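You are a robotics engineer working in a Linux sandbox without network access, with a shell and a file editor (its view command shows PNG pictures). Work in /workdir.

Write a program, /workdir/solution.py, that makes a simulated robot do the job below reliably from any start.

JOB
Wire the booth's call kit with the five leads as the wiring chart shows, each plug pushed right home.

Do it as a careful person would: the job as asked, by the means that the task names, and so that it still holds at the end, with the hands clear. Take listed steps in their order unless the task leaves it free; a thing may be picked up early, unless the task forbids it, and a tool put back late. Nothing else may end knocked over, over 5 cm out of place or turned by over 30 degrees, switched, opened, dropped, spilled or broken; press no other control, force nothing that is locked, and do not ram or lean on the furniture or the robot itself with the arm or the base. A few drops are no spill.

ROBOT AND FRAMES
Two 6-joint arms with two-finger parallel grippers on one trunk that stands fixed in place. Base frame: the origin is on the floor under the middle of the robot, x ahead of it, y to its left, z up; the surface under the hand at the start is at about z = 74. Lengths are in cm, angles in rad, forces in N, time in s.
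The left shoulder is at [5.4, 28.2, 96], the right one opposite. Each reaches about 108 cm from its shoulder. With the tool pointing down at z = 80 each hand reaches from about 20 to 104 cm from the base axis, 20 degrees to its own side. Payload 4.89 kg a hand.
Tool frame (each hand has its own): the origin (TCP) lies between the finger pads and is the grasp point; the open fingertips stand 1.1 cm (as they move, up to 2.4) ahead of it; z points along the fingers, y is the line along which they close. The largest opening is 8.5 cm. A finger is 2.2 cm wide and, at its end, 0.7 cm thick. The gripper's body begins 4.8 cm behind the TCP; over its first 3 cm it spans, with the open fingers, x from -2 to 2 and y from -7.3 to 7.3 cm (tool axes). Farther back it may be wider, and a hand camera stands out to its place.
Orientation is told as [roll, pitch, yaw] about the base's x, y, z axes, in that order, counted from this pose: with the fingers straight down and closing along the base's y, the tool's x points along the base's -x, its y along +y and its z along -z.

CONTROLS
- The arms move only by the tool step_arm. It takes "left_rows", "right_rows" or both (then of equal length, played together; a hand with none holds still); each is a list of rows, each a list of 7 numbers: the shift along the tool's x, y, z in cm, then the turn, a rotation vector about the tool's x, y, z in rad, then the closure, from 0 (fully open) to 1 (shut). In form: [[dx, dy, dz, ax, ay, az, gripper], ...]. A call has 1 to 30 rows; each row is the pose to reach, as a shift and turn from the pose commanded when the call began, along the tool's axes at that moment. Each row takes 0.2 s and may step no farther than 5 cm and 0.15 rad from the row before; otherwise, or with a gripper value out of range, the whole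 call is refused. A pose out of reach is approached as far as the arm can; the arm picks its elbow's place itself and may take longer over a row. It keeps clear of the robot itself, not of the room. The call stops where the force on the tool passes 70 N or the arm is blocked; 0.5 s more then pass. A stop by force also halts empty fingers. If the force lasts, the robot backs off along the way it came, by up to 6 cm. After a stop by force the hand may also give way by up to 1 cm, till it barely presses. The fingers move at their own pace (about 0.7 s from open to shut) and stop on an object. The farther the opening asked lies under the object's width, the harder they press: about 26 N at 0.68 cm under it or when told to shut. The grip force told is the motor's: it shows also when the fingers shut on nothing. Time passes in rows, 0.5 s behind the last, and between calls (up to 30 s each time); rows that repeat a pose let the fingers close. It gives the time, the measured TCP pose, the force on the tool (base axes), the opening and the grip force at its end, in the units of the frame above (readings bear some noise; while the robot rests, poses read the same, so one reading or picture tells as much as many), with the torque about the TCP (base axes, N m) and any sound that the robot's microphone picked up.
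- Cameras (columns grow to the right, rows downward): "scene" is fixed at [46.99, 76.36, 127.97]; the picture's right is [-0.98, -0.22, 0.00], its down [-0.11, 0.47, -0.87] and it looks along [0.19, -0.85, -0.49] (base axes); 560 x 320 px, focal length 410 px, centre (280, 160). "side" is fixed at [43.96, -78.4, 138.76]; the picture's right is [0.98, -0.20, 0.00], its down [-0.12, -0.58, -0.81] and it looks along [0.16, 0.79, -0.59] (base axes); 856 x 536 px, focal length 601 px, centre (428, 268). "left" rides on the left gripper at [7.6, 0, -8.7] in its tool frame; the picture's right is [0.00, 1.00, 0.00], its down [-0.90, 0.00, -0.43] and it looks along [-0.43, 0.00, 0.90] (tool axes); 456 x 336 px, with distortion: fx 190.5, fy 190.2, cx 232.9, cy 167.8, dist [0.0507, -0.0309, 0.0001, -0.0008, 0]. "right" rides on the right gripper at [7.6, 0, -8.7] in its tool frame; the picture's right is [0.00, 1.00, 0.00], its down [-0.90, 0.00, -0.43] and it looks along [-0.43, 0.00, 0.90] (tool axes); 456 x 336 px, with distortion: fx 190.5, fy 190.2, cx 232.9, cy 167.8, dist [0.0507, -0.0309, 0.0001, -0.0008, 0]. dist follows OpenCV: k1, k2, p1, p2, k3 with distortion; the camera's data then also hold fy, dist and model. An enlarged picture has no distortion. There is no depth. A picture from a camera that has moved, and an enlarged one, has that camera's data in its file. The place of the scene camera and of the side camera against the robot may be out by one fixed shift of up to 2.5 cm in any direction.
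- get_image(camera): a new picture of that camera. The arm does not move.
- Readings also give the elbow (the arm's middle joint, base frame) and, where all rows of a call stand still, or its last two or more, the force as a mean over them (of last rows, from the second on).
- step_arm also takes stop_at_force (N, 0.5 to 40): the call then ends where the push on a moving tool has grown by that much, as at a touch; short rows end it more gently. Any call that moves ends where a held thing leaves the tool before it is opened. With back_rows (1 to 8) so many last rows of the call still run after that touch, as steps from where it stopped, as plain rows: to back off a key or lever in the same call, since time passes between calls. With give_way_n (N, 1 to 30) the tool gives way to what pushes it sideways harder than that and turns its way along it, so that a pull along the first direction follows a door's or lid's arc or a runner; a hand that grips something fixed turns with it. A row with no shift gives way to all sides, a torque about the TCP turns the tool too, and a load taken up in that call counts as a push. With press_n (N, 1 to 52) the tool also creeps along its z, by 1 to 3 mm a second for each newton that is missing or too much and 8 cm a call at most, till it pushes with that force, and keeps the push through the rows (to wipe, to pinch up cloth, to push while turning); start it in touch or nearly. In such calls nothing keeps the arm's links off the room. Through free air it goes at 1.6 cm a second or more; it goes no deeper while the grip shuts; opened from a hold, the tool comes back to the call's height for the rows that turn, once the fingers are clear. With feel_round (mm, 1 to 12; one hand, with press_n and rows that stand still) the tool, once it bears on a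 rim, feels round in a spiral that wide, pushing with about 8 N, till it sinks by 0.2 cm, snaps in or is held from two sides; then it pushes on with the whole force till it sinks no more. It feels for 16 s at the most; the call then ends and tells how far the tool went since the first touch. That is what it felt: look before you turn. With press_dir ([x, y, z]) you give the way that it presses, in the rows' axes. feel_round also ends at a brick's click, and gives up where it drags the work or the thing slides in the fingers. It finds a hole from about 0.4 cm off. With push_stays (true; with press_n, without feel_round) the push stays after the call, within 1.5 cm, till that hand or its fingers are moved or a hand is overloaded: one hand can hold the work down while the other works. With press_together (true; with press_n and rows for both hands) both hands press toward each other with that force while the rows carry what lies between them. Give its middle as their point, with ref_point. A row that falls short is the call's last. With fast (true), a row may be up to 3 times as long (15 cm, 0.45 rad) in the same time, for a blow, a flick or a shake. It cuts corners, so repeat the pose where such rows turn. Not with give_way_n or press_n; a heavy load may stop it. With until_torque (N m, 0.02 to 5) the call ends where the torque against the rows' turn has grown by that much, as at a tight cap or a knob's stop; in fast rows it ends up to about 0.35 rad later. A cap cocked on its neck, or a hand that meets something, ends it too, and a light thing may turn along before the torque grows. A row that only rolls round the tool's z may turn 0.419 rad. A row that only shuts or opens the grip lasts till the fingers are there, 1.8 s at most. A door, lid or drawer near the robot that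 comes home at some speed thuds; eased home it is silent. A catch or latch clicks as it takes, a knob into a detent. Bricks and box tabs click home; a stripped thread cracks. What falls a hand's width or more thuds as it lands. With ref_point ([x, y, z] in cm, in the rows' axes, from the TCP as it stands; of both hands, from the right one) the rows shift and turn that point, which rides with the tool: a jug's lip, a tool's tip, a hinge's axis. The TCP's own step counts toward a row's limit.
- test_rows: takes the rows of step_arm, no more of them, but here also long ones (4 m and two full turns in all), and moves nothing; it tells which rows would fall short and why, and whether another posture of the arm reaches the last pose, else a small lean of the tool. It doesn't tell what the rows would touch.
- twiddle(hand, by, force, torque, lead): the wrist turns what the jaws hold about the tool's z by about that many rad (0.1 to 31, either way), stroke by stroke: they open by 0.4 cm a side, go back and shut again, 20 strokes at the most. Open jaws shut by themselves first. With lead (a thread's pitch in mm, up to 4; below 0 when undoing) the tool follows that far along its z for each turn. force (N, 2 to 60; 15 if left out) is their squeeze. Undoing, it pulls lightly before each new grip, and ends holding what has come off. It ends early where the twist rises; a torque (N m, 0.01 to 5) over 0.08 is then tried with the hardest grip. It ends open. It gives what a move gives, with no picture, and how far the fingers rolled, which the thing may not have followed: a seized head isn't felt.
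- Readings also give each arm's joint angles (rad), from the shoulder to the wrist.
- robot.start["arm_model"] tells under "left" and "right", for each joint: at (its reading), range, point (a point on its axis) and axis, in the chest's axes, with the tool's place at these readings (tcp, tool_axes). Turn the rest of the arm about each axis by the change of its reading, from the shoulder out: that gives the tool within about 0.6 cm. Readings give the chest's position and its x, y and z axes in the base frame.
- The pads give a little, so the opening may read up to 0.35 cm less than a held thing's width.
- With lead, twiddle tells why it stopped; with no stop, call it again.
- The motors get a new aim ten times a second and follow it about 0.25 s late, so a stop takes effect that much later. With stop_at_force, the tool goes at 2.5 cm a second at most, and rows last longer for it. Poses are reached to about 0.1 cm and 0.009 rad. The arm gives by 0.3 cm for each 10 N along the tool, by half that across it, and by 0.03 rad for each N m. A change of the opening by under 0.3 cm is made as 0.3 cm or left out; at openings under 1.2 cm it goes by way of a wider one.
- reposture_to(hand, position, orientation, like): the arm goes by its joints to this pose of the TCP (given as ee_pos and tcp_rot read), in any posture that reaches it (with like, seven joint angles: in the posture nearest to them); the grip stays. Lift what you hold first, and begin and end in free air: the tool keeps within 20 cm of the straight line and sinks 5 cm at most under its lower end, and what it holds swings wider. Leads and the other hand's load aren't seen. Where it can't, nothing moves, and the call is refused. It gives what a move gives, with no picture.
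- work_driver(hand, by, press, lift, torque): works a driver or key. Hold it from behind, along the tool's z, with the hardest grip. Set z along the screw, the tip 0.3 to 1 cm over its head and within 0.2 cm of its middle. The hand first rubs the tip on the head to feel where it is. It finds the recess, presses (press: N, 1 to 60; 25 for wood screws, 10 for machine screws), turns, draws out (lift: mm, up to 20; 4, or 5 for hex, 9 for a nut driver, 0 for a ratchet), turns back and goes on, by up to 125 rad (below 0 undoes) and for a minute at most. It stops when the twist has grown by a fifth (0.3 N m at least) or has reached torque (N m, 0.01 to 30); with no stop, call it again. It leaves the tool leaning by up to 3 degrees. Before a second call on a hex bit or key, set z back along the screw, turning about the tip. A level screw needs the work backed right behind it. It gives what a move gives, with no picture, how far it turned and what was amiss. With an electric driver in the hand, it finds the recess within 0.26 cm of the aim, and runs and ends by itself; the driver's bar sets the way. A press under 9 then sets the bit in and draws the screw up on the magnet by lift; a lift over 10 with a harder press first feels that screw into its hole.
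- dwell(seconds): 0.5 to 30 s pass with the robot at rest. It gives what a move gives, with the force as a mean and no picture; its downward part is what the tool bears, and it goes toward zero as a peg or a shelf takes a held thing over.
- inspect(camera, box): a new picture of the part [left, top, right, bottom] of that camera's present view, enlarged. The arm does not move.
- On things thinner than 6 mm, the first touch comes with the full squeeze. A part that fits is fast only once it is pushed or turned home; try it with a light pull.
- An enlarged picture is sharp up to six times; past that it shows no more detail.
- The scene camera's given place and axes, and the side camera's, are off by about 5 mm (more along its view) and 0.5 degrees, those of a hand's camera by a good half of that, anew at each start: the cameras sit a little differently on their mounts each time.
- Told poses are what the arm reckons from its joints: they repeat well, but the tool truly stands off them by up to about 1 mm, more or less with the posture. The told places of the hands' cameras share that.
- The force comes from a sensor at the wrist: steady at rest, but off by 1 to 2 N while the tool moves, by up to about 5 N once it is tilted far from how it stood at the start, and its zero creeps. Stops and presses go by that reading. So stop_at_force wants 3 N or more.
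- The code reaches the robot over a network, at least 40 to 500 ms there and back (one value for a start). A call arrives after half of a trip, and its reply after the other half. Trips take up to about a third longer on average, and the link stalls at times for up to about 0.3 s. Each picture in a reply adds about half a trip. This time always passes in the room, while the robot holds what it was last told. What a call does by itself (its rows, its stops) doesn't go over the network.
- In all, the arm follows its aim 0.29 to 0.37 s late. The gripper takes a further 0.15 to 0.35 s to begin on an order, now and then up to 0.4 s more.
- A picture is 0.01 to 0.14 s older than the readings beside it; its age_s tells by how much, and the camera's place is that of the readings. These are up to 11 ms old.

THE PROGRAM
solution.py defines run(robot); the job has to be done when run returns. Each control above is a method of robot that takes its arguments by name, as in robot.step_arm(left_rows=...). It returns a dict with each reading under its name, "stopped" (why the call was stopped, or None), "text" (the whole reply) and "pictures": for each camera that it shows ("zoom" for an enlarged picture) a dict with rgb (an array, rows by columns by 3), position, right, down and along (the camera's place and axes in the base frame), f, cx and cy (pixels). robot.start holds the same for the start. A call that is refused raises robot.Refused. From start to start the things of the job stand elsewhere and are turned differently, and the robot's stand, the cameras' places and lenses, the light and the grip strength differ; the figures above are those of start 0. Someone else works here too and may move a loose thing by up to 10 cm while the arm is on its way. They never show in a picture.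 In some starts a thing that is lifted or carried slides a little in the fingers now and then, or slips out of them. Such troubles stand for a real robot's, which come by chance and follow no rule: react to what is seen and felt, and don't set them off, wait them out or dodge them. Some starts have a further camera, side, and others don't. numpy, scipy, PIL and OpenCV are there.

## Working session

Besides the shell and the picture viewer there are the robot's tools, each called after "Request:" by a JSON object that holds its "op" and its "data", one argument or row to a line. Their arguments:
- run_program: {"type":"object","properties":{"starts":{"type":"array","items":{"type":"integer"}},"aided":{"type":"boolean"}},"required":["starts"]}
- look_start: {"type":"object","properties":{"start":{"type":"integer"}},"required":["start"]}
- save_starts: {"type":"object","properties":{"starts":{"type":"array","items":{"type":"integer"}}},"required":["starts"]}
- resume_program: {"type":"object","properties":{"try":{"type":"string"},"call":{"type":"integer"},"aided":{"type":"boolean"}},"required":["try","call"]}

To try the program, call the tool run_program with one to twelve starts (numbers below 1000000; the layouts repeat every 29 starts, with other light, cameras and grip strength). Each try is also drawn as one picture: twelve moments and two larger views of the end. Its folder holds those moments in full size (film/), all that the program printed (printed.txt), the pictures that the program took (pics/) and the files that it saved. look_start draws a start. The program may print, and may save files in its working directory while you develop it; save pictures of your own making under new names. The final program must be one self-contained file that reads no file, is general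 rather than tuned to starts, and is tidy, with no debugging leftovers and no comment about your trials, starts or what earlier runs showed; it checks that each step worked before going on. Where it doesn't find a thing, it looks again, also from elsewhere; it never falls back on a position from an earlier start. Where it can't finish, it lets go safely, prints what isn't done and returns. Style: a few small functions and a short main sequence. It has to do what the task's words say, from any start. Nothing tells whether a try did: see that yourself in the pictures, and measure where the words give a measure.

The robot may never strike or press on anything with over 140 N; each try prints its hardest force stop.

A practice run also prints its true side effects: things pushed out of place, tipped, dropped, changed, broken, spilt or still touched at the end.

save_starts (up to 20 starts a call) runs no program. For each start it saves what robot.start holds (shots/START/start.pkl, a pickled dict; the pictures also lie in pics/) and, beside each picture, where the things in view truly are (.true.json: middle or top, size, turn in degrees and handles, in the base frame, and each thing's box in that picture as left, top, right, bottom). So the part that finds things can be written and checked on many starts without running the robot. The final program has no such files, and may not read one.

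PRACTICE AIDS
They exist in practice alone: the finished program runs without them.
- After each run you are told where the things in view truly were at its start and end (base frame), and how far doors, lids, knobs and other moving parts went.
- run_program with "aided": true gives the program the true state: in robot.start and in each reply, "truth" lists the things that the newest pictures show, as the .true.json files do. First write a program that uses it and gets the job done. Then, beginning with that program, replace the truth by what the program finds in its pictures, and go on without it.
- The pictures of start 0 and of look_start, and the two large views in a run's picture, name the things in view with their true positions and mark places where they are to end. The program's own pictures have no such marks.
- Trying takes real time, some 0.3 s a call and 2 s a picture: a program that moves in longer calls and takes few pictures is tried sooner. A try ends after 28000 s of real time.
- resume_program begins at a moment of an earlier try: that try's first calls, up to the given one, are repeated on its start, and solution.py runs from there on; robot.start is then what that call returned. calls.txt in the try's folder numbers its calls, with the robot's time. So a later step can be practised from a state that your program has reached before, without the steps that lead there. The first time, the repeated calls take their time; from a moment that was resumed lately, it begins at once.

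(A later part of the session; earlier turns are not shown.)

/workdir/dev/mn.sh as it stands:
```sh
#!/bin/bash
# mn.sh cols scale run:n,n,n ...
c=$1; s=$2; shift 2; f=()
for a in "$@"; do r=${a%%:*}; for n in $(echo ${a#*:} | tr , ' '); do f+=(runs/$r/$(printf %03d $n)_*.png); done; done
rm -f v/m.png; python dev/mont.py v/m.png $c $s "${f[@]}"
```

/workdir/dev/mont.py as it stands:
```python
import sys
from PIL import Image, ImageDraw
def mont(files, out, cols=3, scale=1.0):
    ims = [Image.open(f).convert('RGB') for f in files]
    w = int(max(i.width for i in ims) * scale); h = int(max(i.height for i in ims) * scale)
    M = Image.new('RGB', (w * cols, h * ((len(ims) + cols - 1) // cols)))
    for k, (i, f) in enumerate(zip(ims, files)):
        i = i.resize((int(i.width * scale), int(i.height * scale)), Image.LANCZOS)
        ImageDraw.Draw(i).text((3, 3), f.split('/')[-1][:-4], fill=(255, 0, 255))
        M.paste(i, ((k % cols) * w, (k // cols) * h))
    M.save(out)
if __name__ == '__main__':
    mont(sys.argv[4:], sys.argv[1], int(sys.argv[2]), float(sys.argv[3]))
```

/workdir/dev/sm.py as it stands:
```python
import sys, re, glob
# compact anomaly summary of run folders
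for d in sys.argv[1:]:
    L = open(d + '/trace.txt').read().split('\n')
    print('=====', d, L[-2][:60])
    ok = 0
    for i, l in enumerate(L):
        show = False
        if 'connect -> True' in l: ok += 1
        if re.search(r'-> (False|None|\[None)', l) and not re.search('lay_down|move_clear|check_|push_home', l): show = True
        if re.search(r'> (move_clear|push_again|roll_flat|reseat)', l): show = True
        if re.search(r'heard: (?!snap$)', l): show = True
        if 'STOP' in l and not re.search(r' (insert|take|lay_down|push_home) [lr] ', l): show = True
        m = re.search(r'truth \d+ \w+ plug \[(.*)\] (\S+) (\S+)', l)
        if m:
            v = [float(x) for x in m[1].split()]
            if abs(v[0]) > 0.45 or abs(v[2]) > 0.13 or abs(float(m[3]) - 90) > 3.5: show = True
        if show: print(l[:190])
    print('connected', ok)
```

Request:
{"op": "run_program", "data": {
  "starts": [238,246,237,113,110,109,105,304,308,312,313,317],
  "aided": true
}}

```text
start 238: the program ran to its end; ended at 731 s after 403 calls; force stops 0; side effects: none; picture: runs/025_start238/film.png
truly, at the start (base frame, cm): blue lead middle [61.7, 12.8, 74.3]; blue plug middle [74.3, 15.7, 74.6], turned -99.0 degrees; blue plug middle [72.8, 6.2, 74.6], turned -99.0 degrees; red lead middle [62.8, 37.0, 74.2]; red plug middle [75.4, 34.9, 74.6], turned -122.0 degrees; red plug middle [70.4, 26.7, 74.6], turned -121.0 degrees; black lead middle [58.2, -7.7, 74.3]; black plug middle [68.3, 0.1, 74.6], turned -74.0 degrees; black plug middle [70.9, -9.2, 74.6], turned -74.0 degrees; green lead middle [62.1, -23.1, 74.3]; green plug middle [72.7, -16.0, 74.5], turned -78.0 degrees; green plug middle [74.7, -25.4, 74.5], turned -78.0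 degrees; yellow lead middle [52.9, -32.1, 74.3]; yellow plug middle [61.7, -22.6, 74.6], turned -65.0 degrees; yellow plug middle [65.9, -31.3, 74.5], turned -65.0 degrees
truly, at the end (base frame, cm): blue lead middle [68.6, 10.9, 75.9]; blue plug middle [80.1, 19.0, 78.0], turned -90.0 degrees; blue plug middle [80.1, 2.8, 78.0], turned -90.0 degrees; red lead middle [69.5, 19.2, 76.1]; red plug middle [79.8, 31.0, 78.0], turned -90.0 degrees; red plug middle [80.0, 7.4, 78.0], turned -90.0 degrees; black lead middle [69.2, -9.8, 76.1]; black plug middle [79.8, -2.0, 78.0], turned -85.0 degrees; black plug middle [79.8, -17.5, 78.1], turned -90.0 degrees; green lead middle [69.2, -17.2, 75.9]; green plug middle [79.9, -6.4, 78.0], turned -90.0 degrees; green plug middle [79.8, -27.9, 78.0], turned -91.0 degrees; yellow lead middle [68.3, -38.2, 76.0]; yellow plug middle [80.1, -33.0, 78.0], turned -90.0 degrees; yellow plug middle [80.1, -43.0, 78.0], turned -90.0 degrees; tap bonnet middle [88.0, -61.0, 76.3], turned -90.0 degrees
All ten plugs are home.

start 246: the program ran to its end; ended at 1321 s after 800 calls; force stops 0; side effects: none; picture: runs/025_start246/film.png
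truly, at the start (base frame, cm): blue lead middle [45.6, 0.9, 74.5]; blue plug middle [52.9, 12.1, 74.6], turned -57.0 degrees; blue plug middle [57.9, 3.6, 74.7], turned -51.0 degrees; red lead middle [44.3, 20.6, 74.3]; red plug middle [53.0, 30.0, 74.6], turned -65.0 degrees; red plug middle [57.1, 21.4, 74.6], turned -65.0 degrees; black lead middle [49.1, -6.1, 74.3]; black plug middle [60.8, -1.2, 74.6], turned -86.0 degrees; black plug middle [61.0, -10.7, 74.6], turned -89.0 degrees; green lead middle [47.7, -8.9, 74.5]; green plug middle [60.0, -5.1, 74.5], turned -93.0 degrees; green plug middle [58.9, -14.6, 74.5], turned -97.0 degrees; yellow lead middle [49.8, -42.6, 74.3]; yellow plug middle [62.1, -38.4, 74.5], turned -93.0 degrees; yellow plug middle [61.6, -48.0, 74.5], turned -93.0 degrees; wiring chart middle [90.6, 11.2, 87.3], turned -92.0 degrees
truly, at the end (base frame, cm): blue lead middle [54.2, 7.8, 75.9]; blue plug middle [65.1, 19.0, 78.0], turned -90.0 degrees; blue plug middle [64.9, 2.6, 78.0], turned -85.0 degrees; red lead middle [54.5, 19.2, 75.9]; red plug middle [64.8, 31.0, 78.0], turned -89.0 degrees; red plug middle [65.0, 7.4, 78.0], turned -90.0 degrees; black lead middle [53.6, -9.8, 75.9]; black plug middle [64.9, -1.8, 78.0], turned -88.0 degrees; black plug middle [64.9, -17.4, 78.0], turned -91.0 degrees; green lead middle [54.4, -17.3, 76.0]; green plug middle [64.8, -6.4, 78.1], turned -90.0 degrees; green plug middle [64.9, -27.9, 77.9], turned -91.0 degrees; yellow lead middle [53.3, -38.2, 76.0]; yellow plug middle [65.2, -33.0, 78.0], turned -90.0 degrees; yellow plug middle [65.2, -43.0, 78.0], turned -90.0 degrees; tap bonnet middle [73.0, -61.0, 76.3], turned -90.0 degrees
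All ten plugs are home.

start 237: the program ran to its end; ended at 551 s after 366 calls; force stops 0; side effects: none; picture: runs/025_start237/film.png
truly, at the start (base frame, cm): blue lead middle [40.1, 5.1, 74.3]; blue plug middle [52.5, 8.8, 74.6], turned -95.0 degrees; blue plug middle [51.6, -0.8, 74.6], turned -95.0 degrees; red lead middle [43.2, 24.6, 74.3]; red plug middle [53.7, 31.9, 74.6], turned -77.0 degrees; red plug middle [55.8, 22.6, 74.6], turned -77.0 degrees; black lead middle [54.4, -5.7, 74.6]; black plug middle [64.0, 2.1, 74.6], turned -72.0 degrees; black plug middle [67.1, -7.0, 74.6], turned -72.0 degrees; green lead middle [48.1, -19.7, 74.3]; green plug middle [59.8, -14.8, 74.5], turned -89.0 degrees; green plug middle [60.0, -24.4, 74.5], turned -89.0 degrees; yellow lead middle [33.2, -24.9, 73.8]; yellow plug middle [44.8, -19.1, 74.6], turned -85.0 degrees; yellow plug middle [45.6, -28.7, 74.5], turned -85.0 degrees; wiring chart middle [92.8, 16.7, 87.3], turned -91.0 degrees
truly, at the end (base frame, cm): blue lead middle [53.8, 14.5, 76.0]; blue plug middle [65.1, 24.0, 78.0], turned -90.0 degrees; blue plug middle [65.0, 7.8, 78.0], turned -90.0 degrees; red lead middle [54.6, 24.2, 75.9]; red plug middle [65.0, 36.0, 78.0], turned -90.0 degrees; red plug middle [65.0, 12.4, 78.0], turned -90.0 degrees; black lead middle [54.8, -1.4, 76.0]; black plug middle [64.9, 3.2, 78.0], turned -90.0 degrees; black plug middle [64.9, -12.5, 78.0], turned -90.0 degrees; green lead middle [54.3, -12.2, 76.0]; green plug middle [64.9, -1.4, 78.0], turned -90.0 degrees; green plug middle [64.9, -23.0, 78.0], turned -90.0 degrees; yellow lead middle [53.3, -32.7, 76.0]; yellow plug middle [65.2, -28.0, 78.0], turned -90.0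 degrees; yellow plug middle [65.2, -38.0, 78.0], turned -90.0 degrees; tap bonnet middle [73.0, -56.0, 76.3], turned -90.0 degrees
All ten plugs are home.

start 113: the program ran to its end; ended at 664 s after 386 calls; force stops 0; side effects: none; picture: runs/025_start113/film.png
truly, at the start (base frame, cm): blue lead middle [59.3, 17.9, 74.3]; blue plug middle [69.4, 26.0, 74.6], turned -73.0 degrees; blue plug middle [72.2, 16.9, 74.6], turned -73.0 degrees; red lead middle [60.7, 44.4, 74.3]; red plug middle [73.4, 45.2, 74.6], turned -108.0 degrees; red plug middle [70.5, 36.1, 74.6], turned -108.0 degrees; black lead middle [67.1, 0.3, 74.3]; black plug middle [77.5, 7.8, 74.6], turned -74.0 degrees; black plug middle [79.7, -1.5, 74.6], turned -77.0 degrees; green lead middle [53.7, -2.0, 74.3]; green plug middle [63.7, 6.0, 74.5], turned -73.0 degrees; green plug middle [66.4, -3.3, 74.6], turned -74.0 degrees; yellow lead middle [59.5, -28.4, 74.3]; yellow plug middle [71.6, -23.7, 74.5], turned -90.0 degrees; yellow plug middle [71.6, -33.3, 74.5], turned -90.0 degrees
truly, at the end (base frame, cm): blue lead middle [68.6, 20.8, 75.9]; blue plug middle [80.1, 29.0, 78.0], turned -90.0 degrees; blue plug middle [80.1, 12.8, 78.0], turned -90.0 degrees; red lead middle [69.5, 29.2, 76.1]; red plug middle [80.0, 41.0, 78.0], turned -90.0 degrees; red plug middle [80.0, 17.4, 78.0], turned -90.0 degrees; black lead middle [68.6, 0.2, 75.9]; black plug middle [79.9, 8.2, 78.0], turned -90.0 degrees; black plug middle [79.9, -7.5, 78.1], turned -90.0 degrees; green lead middle [69.3, -7.9, 76.1]; green plug middle [79.8, 3.6, 78.1], turned -90.0 degrees; green plug middle [79.9, -18.0, 78.0], turned -90.0 degrees; yellow lead middle [68.3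, -27.8, 76.0]; yellow plug middle [80.1, -23.0, 78.0], turned -90.0 degrees; yellow plug middle [80.2, -33.0, 78.0], turned -90.0 degrees; tap bonnet middle [88.0, -51.0, 76.3], turned -90.0 degrees
All ten plugs are home.

start 110: the program ran to its end; ended at 706 s after 482 calls; force stops 0; side effects: none; picture: runs/025_start110/film.png
truly, at the start (base frame, cm): blue lead middle [60.6, 29.4, 74.4]; blue plug middle [73.6, 30.6, 74.6], turned -106.0 degrees; blue plug middle [70.8, 21.4, 74.6], turned -108.0 degrees; red lead middle [61.2, 38.8, 74.4]; red plug middle [69.3, 48.9, 74.6], turned -58.0 degrees; red plug middle [73.6, 40.6, 74.6], turned -59.0 degrees; black lead middle [66.2, 13.9, 74.3]; black plug middle [78.6, 11.1, 74.6], turned -125.0 degrees; black plug middle [73.2, 3.2, 74.6], turned -125.0 degrees; green lead middle [64.6, -6.9, 74.4]; green plug middle [77.2, -4.7, 74.5], turned -104.0 degrees; green plug middle [75.2, -14.1, 74.5], turned -103.0 degrees; yellow lead middle [53.9, -12.9, 74.3]; yellow plug middle [65.7, -15.9, 74.6], turned -133.0 degrees; yellow plug middle [62.0, -23.2, 74.5], turned -119.0 degrees
truly, at the end (base frame, cm): blue lead middle [68.6, 26.0, 76.0]; blue plug middle [80.1, 34.0, 78.0], turned -90.0 degrees; blue plug middle [80.1, 17.8, 78.0], turned -90.0 degrees; red lead middle [69.6, 34.2, 76.0]; red plug middle [80.0, 46.0, 78.0], turned -90.0 degrees; red plug middle [80.0, 22.4, 78.0], turned -90.0 degrees; black lead middle [68.6, 5.4, 75.9]; black plug middle [79.8, 13.2, 78.0], turned -89.0 degrees; black plug middle [79.9, -2.5, 78.0], turned -90.0 degrees; green lead middle [69.0, -1.9, 75.8]; green plug middle [79.9, 8.4, 78.0], turned -86.0 degrees; green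 plug middle [79.7, -12.7, 77.8], turned -99.0 degrees; yellow lead middle [68.5, -24.2, 76.0]; yellow plug middle [80.2, -18.0, 78.0], turned -90.0 degrees; yellow plug middle [80.1, -28.0, 78.0], turned -90.0 degrees; tap bonnet middle [88.0, -46.0, 76.3], turned -90.0 degrees
All ten plugs are home.

start 109: the program ran to its end; ended at 532 s after 358 calls; force stops 0; side effects: none; picture: runs/025_start109/film.png
truly, at the start (base frame, cm): blue lead middle [66.8, 5.8, 74.4]; blue plug middle [78.5, 12.0, 74.6], turned -90.0 degrees; blue plug middle [78.6, 2.4, 74.6], turned -90.0 degrees; red lead middle [56.3, 13.4, 74.3]; red plug middle [65.5, 22.3, 74.6], turned -68.0 degrees; red plug middle [69.2, 13.4, 74.6], turned -68.0 degrees; black lead middle [61.7, -2.1, 74.3]; black plug middle [71.0, 6.6, 74.6], turned -69.0 degrees; black plug middle [74.4, -2.4, 74.6], turned -69.0 degrees; green lead middle [54.4, -19.8, 74.3]; green plug middle [67.1, -18.5, 74.5], turned -106.0 degrees; green plug middle [64.3, -27.7, 74.5], turned -106.0 degrees; yellow lead middle [58.2, -41.1, 74.3]; yellow plug middle [70.1, -35.9, 74.5], turned -88.0 degrees; yellow plug middle [70.4, -45.5, 74.5], turned -88.0 degrees
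truly, at the end (base frame, cm): blue lead middle [69.9, 2.4, 76.1]; blue plug middle [80.1, 14.0, 78.0], turned -89.0 degrees; blue plug middle [80.1, -2.2, 78.0], turned -90.0 degrees; red lead middle [69.6, 14.2, 76.0]; red plug middle [80.0, 26.0, 78.0], turned -90.0 degrees; red plug middle [80.0, 2.4, 78.0], turned -90.0 degrees; black lead middle [68.8, -13.5, 75.9]; black plug middle [79.9, -6.7, 78.0], turned -90.0 degrees; black plug middle [80.0, -22.4, 78.0], turned -90.0 degrees; green lead middle [69.3, -22.1, 76.0]; green plug middle [80.0, -11.4, 78.0], turned -90.0 degrees; green plug middle [80.0, -33.0, 78.0], turned -90.0 degrees; yellow lead middle [68.4, -43.2, 76.0]; yellow plug middle [80.2, -38.0, 78.0], turned -90.0 degrees; yellow plug middle [80.2, -48.0, 78.0], turned -90.0 degrees; tap bonnet middle [88.0, -66.0, 76.3], turned -90.0 degrees
All ten plugs are home.

start 105: the program ran to its end; ended at 609 s after 410 calls; force stops 0; side effects: none; picture: runs/025_start105/film.png
truly, at the start (base frame, cm): blue lead middle [53.2, 17.6, 74.3]; blue plug middle [63.8, 24.9, 74.6], turned -77.0 degrees; blue plug middle [66.0, 15.6, 74.6], turned -77.0 degrees; red lead middle [59.7, 37.8, 74.3]; red plug middle [70.3, 44.9, 74.6], turned -78.0 degrees; red plug middle [72.2, 35.5, 74.6], turned -78.0 degrees; black lead middle [61.7, -2.6, 74.3]; black plug middle [71.2, 5.9, 74.6], turned -70.0 degrees; black plug middle [74.4, -3.1, 74.6], turned -70.0 degrees; green lead middle [46.2, -3.8, 74.2]; green plug middle [56.5, 3.7, 74.5], turned -76.0 degrees; green plug middle [58.8, -5.7, 74.6], turned -76.0 degrees; yellow lead middle [57.6, -28.6, 74.3]; yellow plug middle [70.5, -27.3, 74.5], turned -106.0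 degrees; yellow plug middle [67.9, -36.5, 74.5], turned -106.0 degrees
truly, at the end (base frame, cm): blue lead middle [63.6, 20.8, 75.9]; blue plug middle [75.1, 29.0, 78.0], turned -90.0 degrees; blue plug middle [75.1, 12.8, 78.0], turned -90.0 degrees; red lead middle [64.5, 29.1, 76.2]; red plug middle [75.0, 41.0, 78.0], turned -90.0 degrees; red plug middle [75.0, 17.4, 78.0], turned -90.0 degrees; black lead middle [63.6, 0.3, 75.9]; black plug middle [74.9, 8.2, 78.0], turned -90.0 degrees; black plug middle [74.9, -7.5, 78.0], turned -90.0 degrees; green lead middle [64.2, -7.2, 76.1]; green plug middle [74.9, 3.6, 78.1], turned -90.0 degrees; green plug middle [74.8, -18.0, 78.0], turned -90.0 degrees; yellow lead middle [63.3, -28.1, 76.0]; yellow plug middle [75.2, -23.0, 78.0], turned -90.0 degrees; yellow plug middle [75.1, -33.0, 78.0], turned -90.0 degrees; tap bonnet middle [83.0, -51.0, 76.3], turned -90.0 degrees
All ten plugs are home.

start 304: the program ran to its end; ended at 506 s after 351 calls; force stops 0; side effects: none; picture: runs/025_start304/film.png
truly, at the start (base frame, cm): blue lead middle [45.6, 0.9, 74.5]; blue plug middle [52.9, 12.1, 74.6], turned -57.0 degrees; blue plug middle [57.9, 3.5, 74.7], turned -51.0 degrees; red lead middle [44.4, 20.6, 74.3]; red plug middle [53.0, 30.0, 74.6], turned -65.0 degrees; red plug middle [57.1, 21.3, 74.6], turned -65.0 degrees; black lead middle [49.1, -6.2, 74.3]; black plug middle [60.8, -1.2, 74.6], turned -86.0 degrees; black plug middle [61.0, -10.7, 74.6], turned -89.0 degrees; green lead middle [47.7, -8.9, 74.5]; green plug middle [60.0, -5.1, 74.5], turned -93.0 degrees; green plug middle [58.9, -14.6, 74.5], turned -97.0 degrees; yellow lead middle [49.8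, -42.6, 74.3]; yellow plug middle [62.1, -38.4, 74.5], turned -93.0 degrees; yellow plug middle [61.6, -48.0, 74.5], turned -93.0 degrees; wiring chart middle [90.6, 11.2, 87.3], turned -92.0 degrees
truly, at the end (base frame, cm): blue lead middle [56.8, 5.3, 76.6]; blue plug middle [65.1, 19.0, 78.0], turned -89.0 degrees; blue plug middle [65.1, 2.7, 78.0], turned -88.0 degrees; red lead middle [54.5, 19.2, 76.0]; red plug middle [64.8, 31.0, 78.0], turned -90.0 degrees; red plug middle [65.0, 7.4, 78.0], turned -90.0 degrees; black lead middle [53.7, -9.2, 75.7]; black plug middle [64.9, -1.8, 78.0], turned -90.0 degrees; black plug middle [64.9, -17.5, 78.0], turned -90.0 degrees; green lead middle [55.1, -14.6, 76.5]; green plug middle [64.9, -6.4, 78.0], turned -90.0 degrees; green plug middle [64.9, -28.0, 78.0], turned -90.0 degrees; yellow lead middle [53.3, -37.8, 76.0]; yellow plug middle [65.1, -33.0, 78.0], turned -90.0 degrees; yellow plug middle [65.1, -43.0, 78.0], turned -90.0 degrees; tap bonnet middle [73.0, -61.0, 76.3], turned -90.0 degrees
All ten plugs are home.

start 308: the program ran to its end; ended at 750 s after 404 calls; force stops 0; side effects: none; picture: runs/025_start308/film.png
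truly, at the start (base frame, cm): blue lead middle [53.2, 17.6, 74.3]; blue plug middle [63.8, 24.9, 74.6], turned -77.0 degrees; blue plug middle [66.0, 15.6, 74.6], turned -77.0 degrees; red lead middle [59.7, 37.8, 74.3]; red plug middle [70.3, 44.9, 74.6], turned -78.0 degrees; red plug middle [72.2, 35.5, 74.6], turned -78.0 degrees; black lead middle [61.7, -2.6, 74.3]; black plug middle [71.2, 5.9, 74.6], turned -70.0 degrees; black plug middle [74.4, -3.1, 74.6], turned -70.0 degrees; green lead middle [46.2, -3.8, 74.2]; green plug middle [56.5, 3.7, 74.5], turned -76.0 degrees; green plug middle [58.8, -5.7, 74.6], turned -76.0 degrees; yellow lead middle [57.6, -28.6, 74.3]; yellow plug middle [70.5, -27.3, 74.5], turned -106.0 degrees; yellow plug middle [67.9, -36.5, 74.5], turned -106.0 degrees
truly, at the end (base frame, cm): blue lead middle [63.6, 20.8, 75.9]; blue plug middle [75.1, 29.0, 78.0], turned -90.0 degrees; blue plug middle [75.1, 12.8, 78.0], turned -90.0 degrees; red lead middle [64.5, 29.1, 76.1]; red plug middle [75.0, 41.0, 78.0], turned -90.0 degrees; red plug middle [75.0, 17.4, 78.0], turned -90.0 degrees; black lead middle [63.6, 0.2, 75.9]; black plug middle [74.8, 8.2, 78.0], turned -89.0 degrees; black plug middle [74.9, -7.5, 78.0], turned -90.0 degrees; green lead middle [64.2, -7.4, 76.1]; green plug middle [74.9, 3.6, 78.1], turned -90.0 degrees; green plug middle [74.9, -18.0, 78.0], turned -90.0 degrees; yellow lead middle [63.3, -27.8, 76.0]; yellow plug middle [75.1, -23.0, 78.0], turned -90.0 degrees; yellow plug middle [75.2, -33.0, 78.0], turned -90.0 degrees; tap bonnet middle [83.0, -51.0, 76.3], turned -90.0 degrees
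All ten plugs are home.

start 312: the program ran to its end; ended at 570 s after 349 calls; force stops 0; side effects: none; picture: runs/025_start312/film.png
truly, at the start (base frame, cm): blue lead middle [66.8, 5.8, 74.4]; blue plug middle [78.5, 11.9, 74.6], turned -90.0 degrees; blue plug middle [78.6, 2.3, 74.6], turned -90.0 degrees; red lead middle [56.4, 13.4, 74.3]; red plug middle [65.5, 22.3, 74.6], turned -68.0 degrees; red plug middle [69.2, 13.4, 74.6], turned -68.0 degrees; black lead middle [61.7, -2.1, 74.3]; black plug middle [71.0, 6.6, 74.6], turned -69.0 degrees; black plug middle [74.4, -2.4, 74.6], turned -69.0 degrees; green lead middle [54.3, -19.8, 74.3]; green plug middle [67.0, -18.5, 74.5], turned -106.0 degrees; green plug middle [64.3, -27.7, 74.5], turned -106.0 degrees; yellow lead middle [58.1, -41.1, 74.3]; yellow plug middle [70.1, -35.9, 74.5], turned -88.0 degrees; yellow plug middle [70.4, -45.5, 74.5], turned -88.0 degrees
truly, at the end (base frame, cm): blue lead middle [69.9, 2.4, 76.1]; blue plug middle [80.1, 14.0, 78.0], turned -89.0 degrees; blue plug middle [80.1, -2.2, 78.0], turned -90.0 degrees; red lead middle [69.6, 14.1, 76.0]; red plug middle [79.9, 26.0, 78.0], turned -90.0 degrees; red plug middle [80.0, 2.4, 78.0], turned -90.0 degrees; black lead middle [68.8, -13.5, 75.9]; black plug middle [79.9, -6.8, 78.0], turned -90.0 degrees; black plug middle [79.9, -22.5, 78.0], turned -90.0 degrees; green lead middle [69.2, -22.2, 76.0]; green plug middle [79.8, -11.4, 78.0], turned -89.0 degrees; green plug middle [80.0, -33.0, 78.0], turned -90.0 degrees; yellow lead middle [68.3, -43.2, 76.0]; yellow plug middle [80.2, -38.0, 78.0], turned -90.0 degrees; yellow plug middle [80.2, -48.0, 78.0], turned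 -90.0 degrees; tap bonnet middle [88.0, -66.0, 76.3], turned -90.0 degrees
All ten plugs are home.

start 313: the program ran to its end; ended at 807 s after 537 calls; force stops 0; side effects: none; picture: runs/025_start313/film.png
truly, at the start (base frame, cm): blue lead middle [60.6, 29.4, 74.4]; blue plug middle [73.6, 30.6, 74.6], turned -106.0 degrees; blue plug middle [70.8, 21.4, 74.6], turned -108.0 degrees; red lead middle [61.2, 38.8, 74.4]; red plug middle [69.3, 48.9, 74.6], turned -58.0 degrees; red plug middle [73.6, 40.6, 74.6], turned -59.0 degrees; black lead middle [66.2, 13.9, 74.3]; black plug middle [78.6, 11.1, 74.6], turned -125.0 degrees; black plug middle [73.2, 3.2, 74.6], turned -125.0 degrees; green lead middle [64.6, -6.9, 74.4]; green plug middle [77.2, -4.7, 74.5], turned -104.0 degrees; green plug middle [75.2, -14.1, 74.5], turned -103.0 degrees; yellow lead middle [53.9, -12.9, 74.3]; yellow plug middle [65.7, -15.9, 74.6], turned -133.0 degrees; yellow plug middle [62.0, -23.2, 74.5], turned -119.0 degrees
truly, at the end (base frame, cm): blue lead middle [68.6, 26.0, 76.0]; blue plug middle [80.1, 34.0, 78.0], turned -90.0 degrees; blue plug middle [80.1, 17.8, 78.0], turned -90.0 degrees; red lead middle [69.6, 34.2, 76.0]; red plug middle [80.0, 46.0, 78.0], turned -90.0 degrees; red plug middle [80.0, 22.4, 78.0], turned -90.0 degrees; black lead middle [68.6, 5.5, 75.9]; black plug middle [79.9, 13.2, 78.0], turned -90.0 degrees; black plug middle [79.9, -2.5, 78.0], turned -90.0 degrees; green lead middle [69.6, -4.1, 76.3]; green plug middle [79.9, 8.6, 78.0], turned -89.0 degrees; green plug middle [79.7, -13.0, 77.9], turned -90.0 degrees; yellow lead middle [69.3, -20.5, 76.0]; yellow plug middle [80.1, -18.0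, 78.0], turned -90.0 degrees; yellow plug middle [80.2, -28.0, 78.0], turned -90.0 degrees; tap bonnet middle [88.0, -46.0, 76.3], turned -90.0 degrees
All ten plugs are home.

start 317: the program ran to its end; ended at 815 s after 412 calls; force stops 0; side effects: none; picture: runs/025_start317/film.png
truly, at the start (base frame, cm): blue lead middle [55.9, -3.9, 74.4]; blue plug middle [68.2, 0.2, 74.6], turned -93.0 degrees; blue plug middle [67.7, -9.4, 74.6], turned -93.0 degrees; red lead middle [52.5, 12.4, 74.3]; red plug middle [64.9, 15.5, 74.6], turned -98.0 degrees; red plug middle [63.6, 6.0, 74.6], turned -98.0 degrees; black lead middle [55.1, -11.8, 74.3]; black plug middle [65.4, -4.2, 74.6], turned -75.0 degrees; black plug middle [67.8, -13.5, 74.6], turned -75.0 degrees; green lead middle [47.9, -13.8, 74.4]; green plug middle [60.4, -11.2, 74.5], turned -100.0 degrees; green plug middle [58.7, -20.6, 74.5], turned -100.0 degrees; yellow lead middle [54.0, -43.5, 74.3]; yellow plug middle [66.9, -42.1, 74.5], turned -106.0 degrees; yellow plug middle [64.3, -51.4, 74.5], turned -106.0 degrees
truly, at the end (base frame, cm): blue lead middle [58.6, 6.0, 76.0]; blue plug middle [70.1, 14.0, 78.0], turned -90.0 degrees; blue plug middle [70.1, -2.2, 78.1], turned -90.0 degrees; red lead middle [59.6, 14.2, 75.9]; red plug middle [69.9, 26.0, 78.0], turned -90.0 degrees; red plug middle [70.0, 2.4, 78.0], turned -90.0 degrees; black lead middle [58.6, -15.2, 76.0]; black plug middle [69.9, -6.8, 78.0], turned -89.0 degrees; black plug middle [70.0, -22.5, 78.0], turned -90.0 degrees; green lead middle [59.2, -22.1, 76.2]; green plug middle [70.0, -11.4, 78.0], turned -90.0 degrees; green plug middle [69.8, -32.9, 78.0], turned -91.0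 degrees; yellow lead middle [58.3, -42.7, 76.0]; yellow plug middle [70.2, -38.0, 78.0], turned -90.0 degrees; yellow plug middle [70.1, -48.0, 78.0], turned -90.0 degrees; tap bonnet middle [78.0, -66.0, 76.3], turned -90.0 degrees
All ten plugs are home.
```

```bash
cd /workdir && python dev/sm.py runs/025_* | grep -v plug_in_socket | cut -c1-140 | awk '/=====/{n=0} {n++; if(n<=22 || /connected|heard/) print}'
```

```text
===== runs/025_start105 [410 609s] real time 930
[220 316s] > move_clear right black(74.56,-3.15,19;0.95) #58 black(64.54,-3.12,19;0.95)  0
[229 337s]       set_down r [60.45, -4.68, 77.53] [-0.002, 0.0, 0.372] F [0.4, 0.2, 0.3] w 0.29 35.6 STOP
[291 426s] > move_clear right green(61.94,-3.08,23;0.99) #71 green(59.54,-12.02,23;0.99)  0
[336 501s] > move_clear left green(56.72,3.71,19;0.98) #79 green(61.54,-1.24,19;0.98)  0
[340 507s] take left G(55.6,3.3,19,l0.0,w1.7) 73.988 -> False
[349 518s] > move_clear left green(56.99,4.06,68;0.98) #82 green(61.54,1.28,52;0.98)  1
[358 544s]       set_down l [57.56, -3.79, 76.77] [0.002, 0.002, 0.906] F [-0.3, -0.1, 2.2] w 0.32 35.3 STOP
[376 573s]    truth 86 green plug [-0.18 -0.01  0.15] 0.0 86 [79.8, 81.3]
connected 10
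===== runs/025_start109 [358 531s] real time 824
connected 10
===== runs/025_start110 [482 706s] real time 1124
[168 232s] > move_clear left black(78.74,10.95,-33;0.91) #47 black(69.45,12.58,-33;0.91)  0
[319 468s] > move_clear right yellow(71.74,-13.46,-46;0.96) #75 yellow(67.45,-14.03,-46;0.96)  0
[325 479s]       tow r [68.24, -9.86, 76.68] [0.005, -0.004, -0.761] F [1.3, -1.2, -0.8] w 0.32 28.0 STOP
[336 490s] > move_clear right yellow(71.44,-13.50,-52;0.96) #78 yellow(67.45,-14.03,-52;0.96)  1
[342 500s]       tow r [68.27, -9.62, 76.69] [0.002, -0.007, -0.817] F [1.4, -0.4, 0.0] w 0.36 28.2 STOP
[353 512s] > move_clear right yellow(71.40,-13.20,-52;0.96) #81 yellow(67.45,-14.03,-52;0.96)  2
[359 522s]       tow r [67.44, -8.59, 76.59] [-0.002, 0.0, -0.752] F [1.3, -0.5, 0.9] w 0.4 27.6 STOP
[370 533s] > move_clear right yellow(71.52,-12.64,-49;0.96) #84 yellow(67.45,-13.03,-49;0.96)  3
[379 554s]       set_down r [66.06, -11.57, 76.88] [-0.002, 0.003, -0.85] F [1.1, 0.1, 0.7] w 1.12 28.5 STOP
[388 565s] > move_clear right yellow(70.47,-12.02,-47;0.97) #87 yellow(66.45,-13.03,-47;0.97)  4
[394 576s]       tow r [66.91, -8.2, 76.73] [0.005, -0.011, -0.745] F [2.6, -0.1, -0.7] w 0.36 27.8 STOP
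[405 588s] > move_clear right yellow(70.28,-11.98,-50;0.96) #90 yellow(66.45,-13.03,-50;0.96)  5
[414 609s]       set_down r [65.27, -11.45, 76.89] [-0.004, -0.004, -0.871] F [1.7, 0.3, 0.1] w 1.08 28.2 STOP
[423 619s] > move_clear right yellow(67.47,-11.33,-49;0.97) #93 yellow(64.45,-13.03,-49;0.97)  6
connected 10
===== runs/025_start113 [386 664s] real time 934
[225 379s] > move_clear right black(79.97,-1.53,12;0.89) #58 black(69.54,1.83,12;0.89)  0
[278 482s]    truth 67 black plug [-0.29  0.04  0.18] 1.0 85 [79.8, 81.4]
[326 564s] > move_clear left green(63.88,6.32,3;0.96) #76 green(67.54,2.14,3;0.96)  0
connected 10
===== runs/025_start237 [366 550s] real time 873
[64 69s] > move_clear right black(67.19,-7.07,16;0.75) #28 black(54.33,-7.91,16;0.75)  0
connected 10
===== runs/025_start238 [403 731s] real time 1013
[308 548s] > move_clear right black(71.72,-9.16,14;0.83) #74 black(69.56,-14.53,14;0.83)  0
[326 590s] > move_clear right black(67.23,-11.00,47;0.93) #77 black(62.56,-10.18,47;0.93)  1
[344 628s] > move_clear right black(63.52,-11.44,32;0.94) #80 black(60.56,-8.04,32;0.94)  2
[350 645s]       tow r [49.31, -18.02, 77.85] [-0.002, -0.001, 0.356] F [2.8, 1.8, -0.9] w 0.29 29.9 STOP
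[369 684s]    truth 84 black plug [-0.02 -0.01  0.11] 1.0 86 [79.7, 81.3]
connected 10
===== runs/025_start246 [800 1320s] real time 1878
[153 237s]    truth 45 black plug [-0.2   0.1  -0.11] 0.0 94 [79.7, 81.2]
[172 268s] > move_clear right green(60.88,-4.15,27;0.99) #49 green(49.48,-6.49,27;0.99)  0
[181 290s]       set_down r [48.42, -7.14, 76.81] [0.002, -0.004, 0.468] F [-0.3, -0.4, 1.1] w 1.73 35.6 STOP
[245 401s] > move_clear right green(49.66,-6.16,38;0.99) #62 green(50.48,-10.00,38;0.99)  1
[254 422s]       set_down r [50.16, -10.24, 76.77] [-0.003, -0.003, 0.653] F [0.3, -1.1, 0.4] w 1.68 35.7 STOP
[345 582s] > move_clear right green(53.35,0.32,32;0.92) #80 green(54.48,-5.28,32;0.92)  2
[351 596s]       tow r [45.64, -11.19, 76.73] [-0.002, -0.005, 1.197] F [1.5, 1.1, 0.4] w 0.29 35.7 STOP
[363 614s] > move_clear right green(53.67,0.21,38;0.90) #83 green(53.48,-5.65,38;0.90)  3
[369 628s]       tow r [45.54, -12.42, 76.81] [-0.002, -0.003, 1.188] F [1.4, 1.4, 0.3] w 0.29 35.2 STOP
[381 645s] > move_clear right green(53.72,0.10,41;0.88) #86 green(53.48,-5.88,41;0.88)  4
[387 659s]       tow r [45.56, -12.49, 76.78] [-0.002, -0.005, 1.161] F [1.3, 1.5, 0.1] w 0.31 35.9 STOP
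[399 676s] > move_clear right green(53.70,0.03,44;0.89) #89 green(53.48,-6.07,44;0.89)  5
[405 689s]       tow r [49.35, -4.78, 76.92] [-0.003, 0.0, 0.897] F [1.0, -0.7, 0.2] w 0.24 35.7 STOP
[418 708s] > move_clear right green(53.59,-0.25,58;0.90) #92 green(54.48,-5.78,52;0.90)  6
[424 721s]       tow r [49.14, -8.17, 76.98] [0.0, -0.003, 1.085] F [2.4, 2.5, -0.4] w 0.24 36.1 STOP
[437 740s] > move_clear right green(53.58,-0.29,59;0.91) #95 green(54.48,-5.86,52;0.91)  7
[443 754s]       tow r [46.1, -13.73, 76.8] [-0.004, -0.01, 1.03] F [2.4, 2.6, 0.3] w 0.24 35.9 STOP
[455 771s] > move_clear right green(53.55,-0.70,56;0.90) #98 green(54.48,-5.19,52;0.90)  8
[461 786s]       tow r [49.76, -6.78, 77.08] [-0.002, 0.0, 1.023] F [3.1, 3.7, -0.3] w 0.24 35.6 STOP
[474 805s] > move_clear right green(53.38,-0.89,56;0.90) #101 green(54.48,-5.37,52;0.90)  9
[480 819s]       tow r [49.15, -7.74, 77.05] [-0.005, -0.01, 1.016] F [3.8, 3.9, 1.0] w 0.24 35.7 STOP
[518 887s]       tow r [38.52, -25.49, 77.95] [-0.002, 0.005, 1.028] F [0.2, -0.3, 0.1] w 0.24 36.1  heard: pop
[650 1102s]       tow r [46.1, -18.11, 77.89] [-0.004, 0.004, 0.607] F [0.1, -0.9, -0.5] w 0.19 35.3  heard: pop
connected 12
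===== runs/025_start304 [351 505s] real time 857
connected 10
===== runs/025_start308 [404 749s] real time 986
[225 407s] > move_clear right black(74.58,-3.20,19;0.92) #58 black(64.48,-3.15,19;0.92)  0
[234 432s]       set_down r [60.43, -4.61, 77.42] [0.002, -0.002, 0.363] F [0.6, -0.2, 0.6] w 0.32 31.9 STOP
[297 547s] > move_clear right green(61.36,-3.13,22;0.98) #71 green(58.48,-11.97,22;0.98)  0
[343 639s] > move_clear left green(56.54,3.53,16;0.99) #79 green(61.48,-1.29,16;0.99)  0
[352 665s]       set_down l [60.36, -1.58, 76.74] [-0.005, -0.003, 0.276] F [0.2, 1.2, 0.4] w 1.76 32.1 STOP
connected 10
===== runs/025_start312 [349 569s] real time 814
connected 10
===== runs/025_start313 [537 807s] real time 1250
[169 243s] > move_clear left black(78.85,11.02,-34;0.91) #47 black(69.59,12.68,-34;0.91)  0
[321 488s] > move_clear right yellow(71.61,-13.56,-49;0.96) #75 yellow(67.59,-14.07,-49;0.96)  0
[327 499s]       tow r [68.19, -9.67, 76.63] [0.002, -0.005, -0.808] F [2.1, -0.5, 1.0] w 0.31 39.5 STOP
[338 512s] > move_clear right yellow(71.29,-13.46,-54;0.96) #78 yellow(66.59,-14.07,-52;0.96)  1
[347 532s]       set_down r [66.31, -13.86, 76.83] [0.003, 0.0, -0.908] F [0.7, -0.3, 1.2] w 1.09 39.9 STOP
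[356 543s] > move_clear right yellow(69.40,-11.86,-50;0.96) #81 yellow(65.59,-13.07,-50;0.96)  2
[362 556s]       tow r [62.73, -3.71, 77.99] [-0.005, -0.003, -0.876] F [0.9, 0.0, 0.6] w 0.31 40.2 STOP
[364 560s]       set_down r [64.56, -6.05, 76.84] [-0.005, -0.003, -0.876] F [-0.3, 0.3, 1.3] w 0.31 40.4 STOP
[381 588s]    truth 85 yellow plug [0.13 0.02 0.33] 0.0 86 [80.1, 81.6]
[457 698s] insert right [-3.19  0.    2.79] [ 81.44 -18.07  78.  ] 1.400 -> False
[460 707s] connect -> False
[479 734s]    truth 90 yellow plug [-0.03  0.07  0.29] 0.0 77 [79.6, 81.9]
connected 10
===== runs/025_start317 [412 814s] real time 1053
[224 434s] > move_clear right green(58.62,-20.63,-10;0.76) #59 green(55.47,-26.99,-10;0.76)  0
[269 535s] > move_clear right black(65.43,-4.13,12;0.92) #67 black(59.47,0.24,12;0.92)  0
[349 693s] > move_clear right black(59.93,0.86,48;0.85) #80 black(57.47,-6.37,48;0.85)  1
connected 10
```

```bash
cd /workdir && grep "choose\|overview\|hindrance" runs/025_start246/trace.txt | sed -n 10,40p | cut -c1-230; dev/mn.sh 4 0.95 025_start246:49,51,62,64 025_start110:69,74,75,87
```

```text
[143 216s] overview -> [red(52.98,30.36,26;0.94) red(57.09,21.65,25;0.91) blue(56.97,1.82,55;0.94) blue(52.62,11.99,46;0.93) black(61.21,-1.01,6;0.87) black(61.47,-10.52,2;0.87) green(60.07,-4.62,3;0.93)]
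[143 216s] choose -> [black(61.47,-10.52,2;0.87) SCREEN: VIDEO False]
[145 220s] hindrance #44 G(61.1,-10.6,-0,l0.2,w2.1) black(61.37,-10.59,-0;0.91) right  -> 0.000
[169 261s] overview -> [red(52.97,30.35,26;0.94) red(57.07,21.64,25;0.91) blue(56.96,0.92,66;0.93) blue(52.00,10.32,61;0.92) black(61.24,-1.00,7;0.90) green(60.94,-4.03,28;0.94)]
[169 261s] choose -> [green(60.94,-4.03,28;0.94) HUB: USB False]
[172 268s] hindrance #49 G(60.6,-4.3,27,l0.2,w1.7) green(60.88,-4.15,27;0.99) right  -> 0.041
[189 302s] overview -> [red(53.00,30.36,26;0.94) red(57.09,21.65,25;0.91) blue(49.17,-1.16,54;0.95) blue(47.76,2.87,45;0.94) black(61.00,-0.93,15;0.88) green(49.25,-5.94,39;0.92)]
[189 302s] choose -> [red(57.09,21.65,25;0.91) HUB: POWER False]
[191 305s] hindrance #52 G(56.8,21.5,25,l0.2,w1.2) red(57.06,21.60,25;0.96) left  -> 0.000
[216 351s] overview -> [red(53.23,30.16,49;0.93) blue(49.18,-1.12,54;0.95) blue(47.75,2.92,45;0.94) black(61.31,-1.07,18;0.87) green(49.25,-5.89,39;0.93)]
[216 351s] choose -> [red(53.23,30.16,49;0.93) SUPPLY: OUT False]
[218 355s] hindrance #57 G(53.0,29.8,49,l0.2,w1.2) red(53.18,30.06,49;0.96) left  -> 0.000
[242 396s] overview -> [blue(49.18,-1.14,54;0.95) blue(47.77,2.90,45;0.94) black(60.98,-0.91,15;0.87) green(49.26,-5.91,38;0.93)]
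[242 396s] choose -> [green(49.26,-5.91,38;0.93) HUB: USB False]
[245 401s] hindrance #62 G(49.4,-6.3,38,l0.2,w1.7) green(49.66,-6.16,38;0.99) right  -> 0.159
[261 432s] overview -> [blue(46.78,-3.83,78;0.95) blue(46.54,1.07,53;0.95) black(61.23,-1.05,16;0.87) green(50.46,-9.94,39;0.97)]
[261 432s] choose -> [black(61.23,-1.05,16;0.87) HUB: SCREEN False]
[264 438s] hindrance #65 G(60.9,-1.2,14,l0.2,w2.1) black(61.24,-1.12,14;0.90) right  -> 0.000
[290 479s] overview -> [blue(46.86,-3.51,81;0.95) blue(46.56,1.06,53;0.94) green(50.66,-9.54,43;0.97)]
[290 479s] choose -> [blue(46.86,-3.51,81;0.95) HUB: LAN False]
[292 483s] hindrance #70 G(46.9,-3.7,81,l0.2,w1.5) blue(46.99,-3.43,81;0.98) left  -> 0.005
[316 528s] overview -> [blue(45.65,6.95,69;0.92) green(53.42,-4.45,62;0.93)]
[316 528s] choose -> [blue(45.65,6.95,69;0.92) SWITCH: LAN False]
[318 530s] hindrance #75 G(45.6,6.7,69,l0.2,w1.5) blue(45.76,7.00,69;0.98) left  -> 0.000
[342 576s] overview -> [green(52.99,0.36,35;0.87)]
[342 576s] choose -> [green(52.99,0.36,35;0.87) HUB: USB False]
[345 582s] hindrance #80 G(53.1,0.2,32,l0.2,w1.7) green(53.35,0.32,32;0.92) right  -> 0.380
[360 609s] overview -> [green(53.31,0.29,42;0.87)]
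[360 609s] choose -> [green(53.31,0.29,42;0.87) HUB: USB False]
[363 614s] hindrance #83 G(53.4,0.0,38,l0.2,w1.7) green(53.67,0.21,38;0.90) right  -> 0.408
[378 640s] overview -> [green(53.37,0.19,44;0.87)]
```

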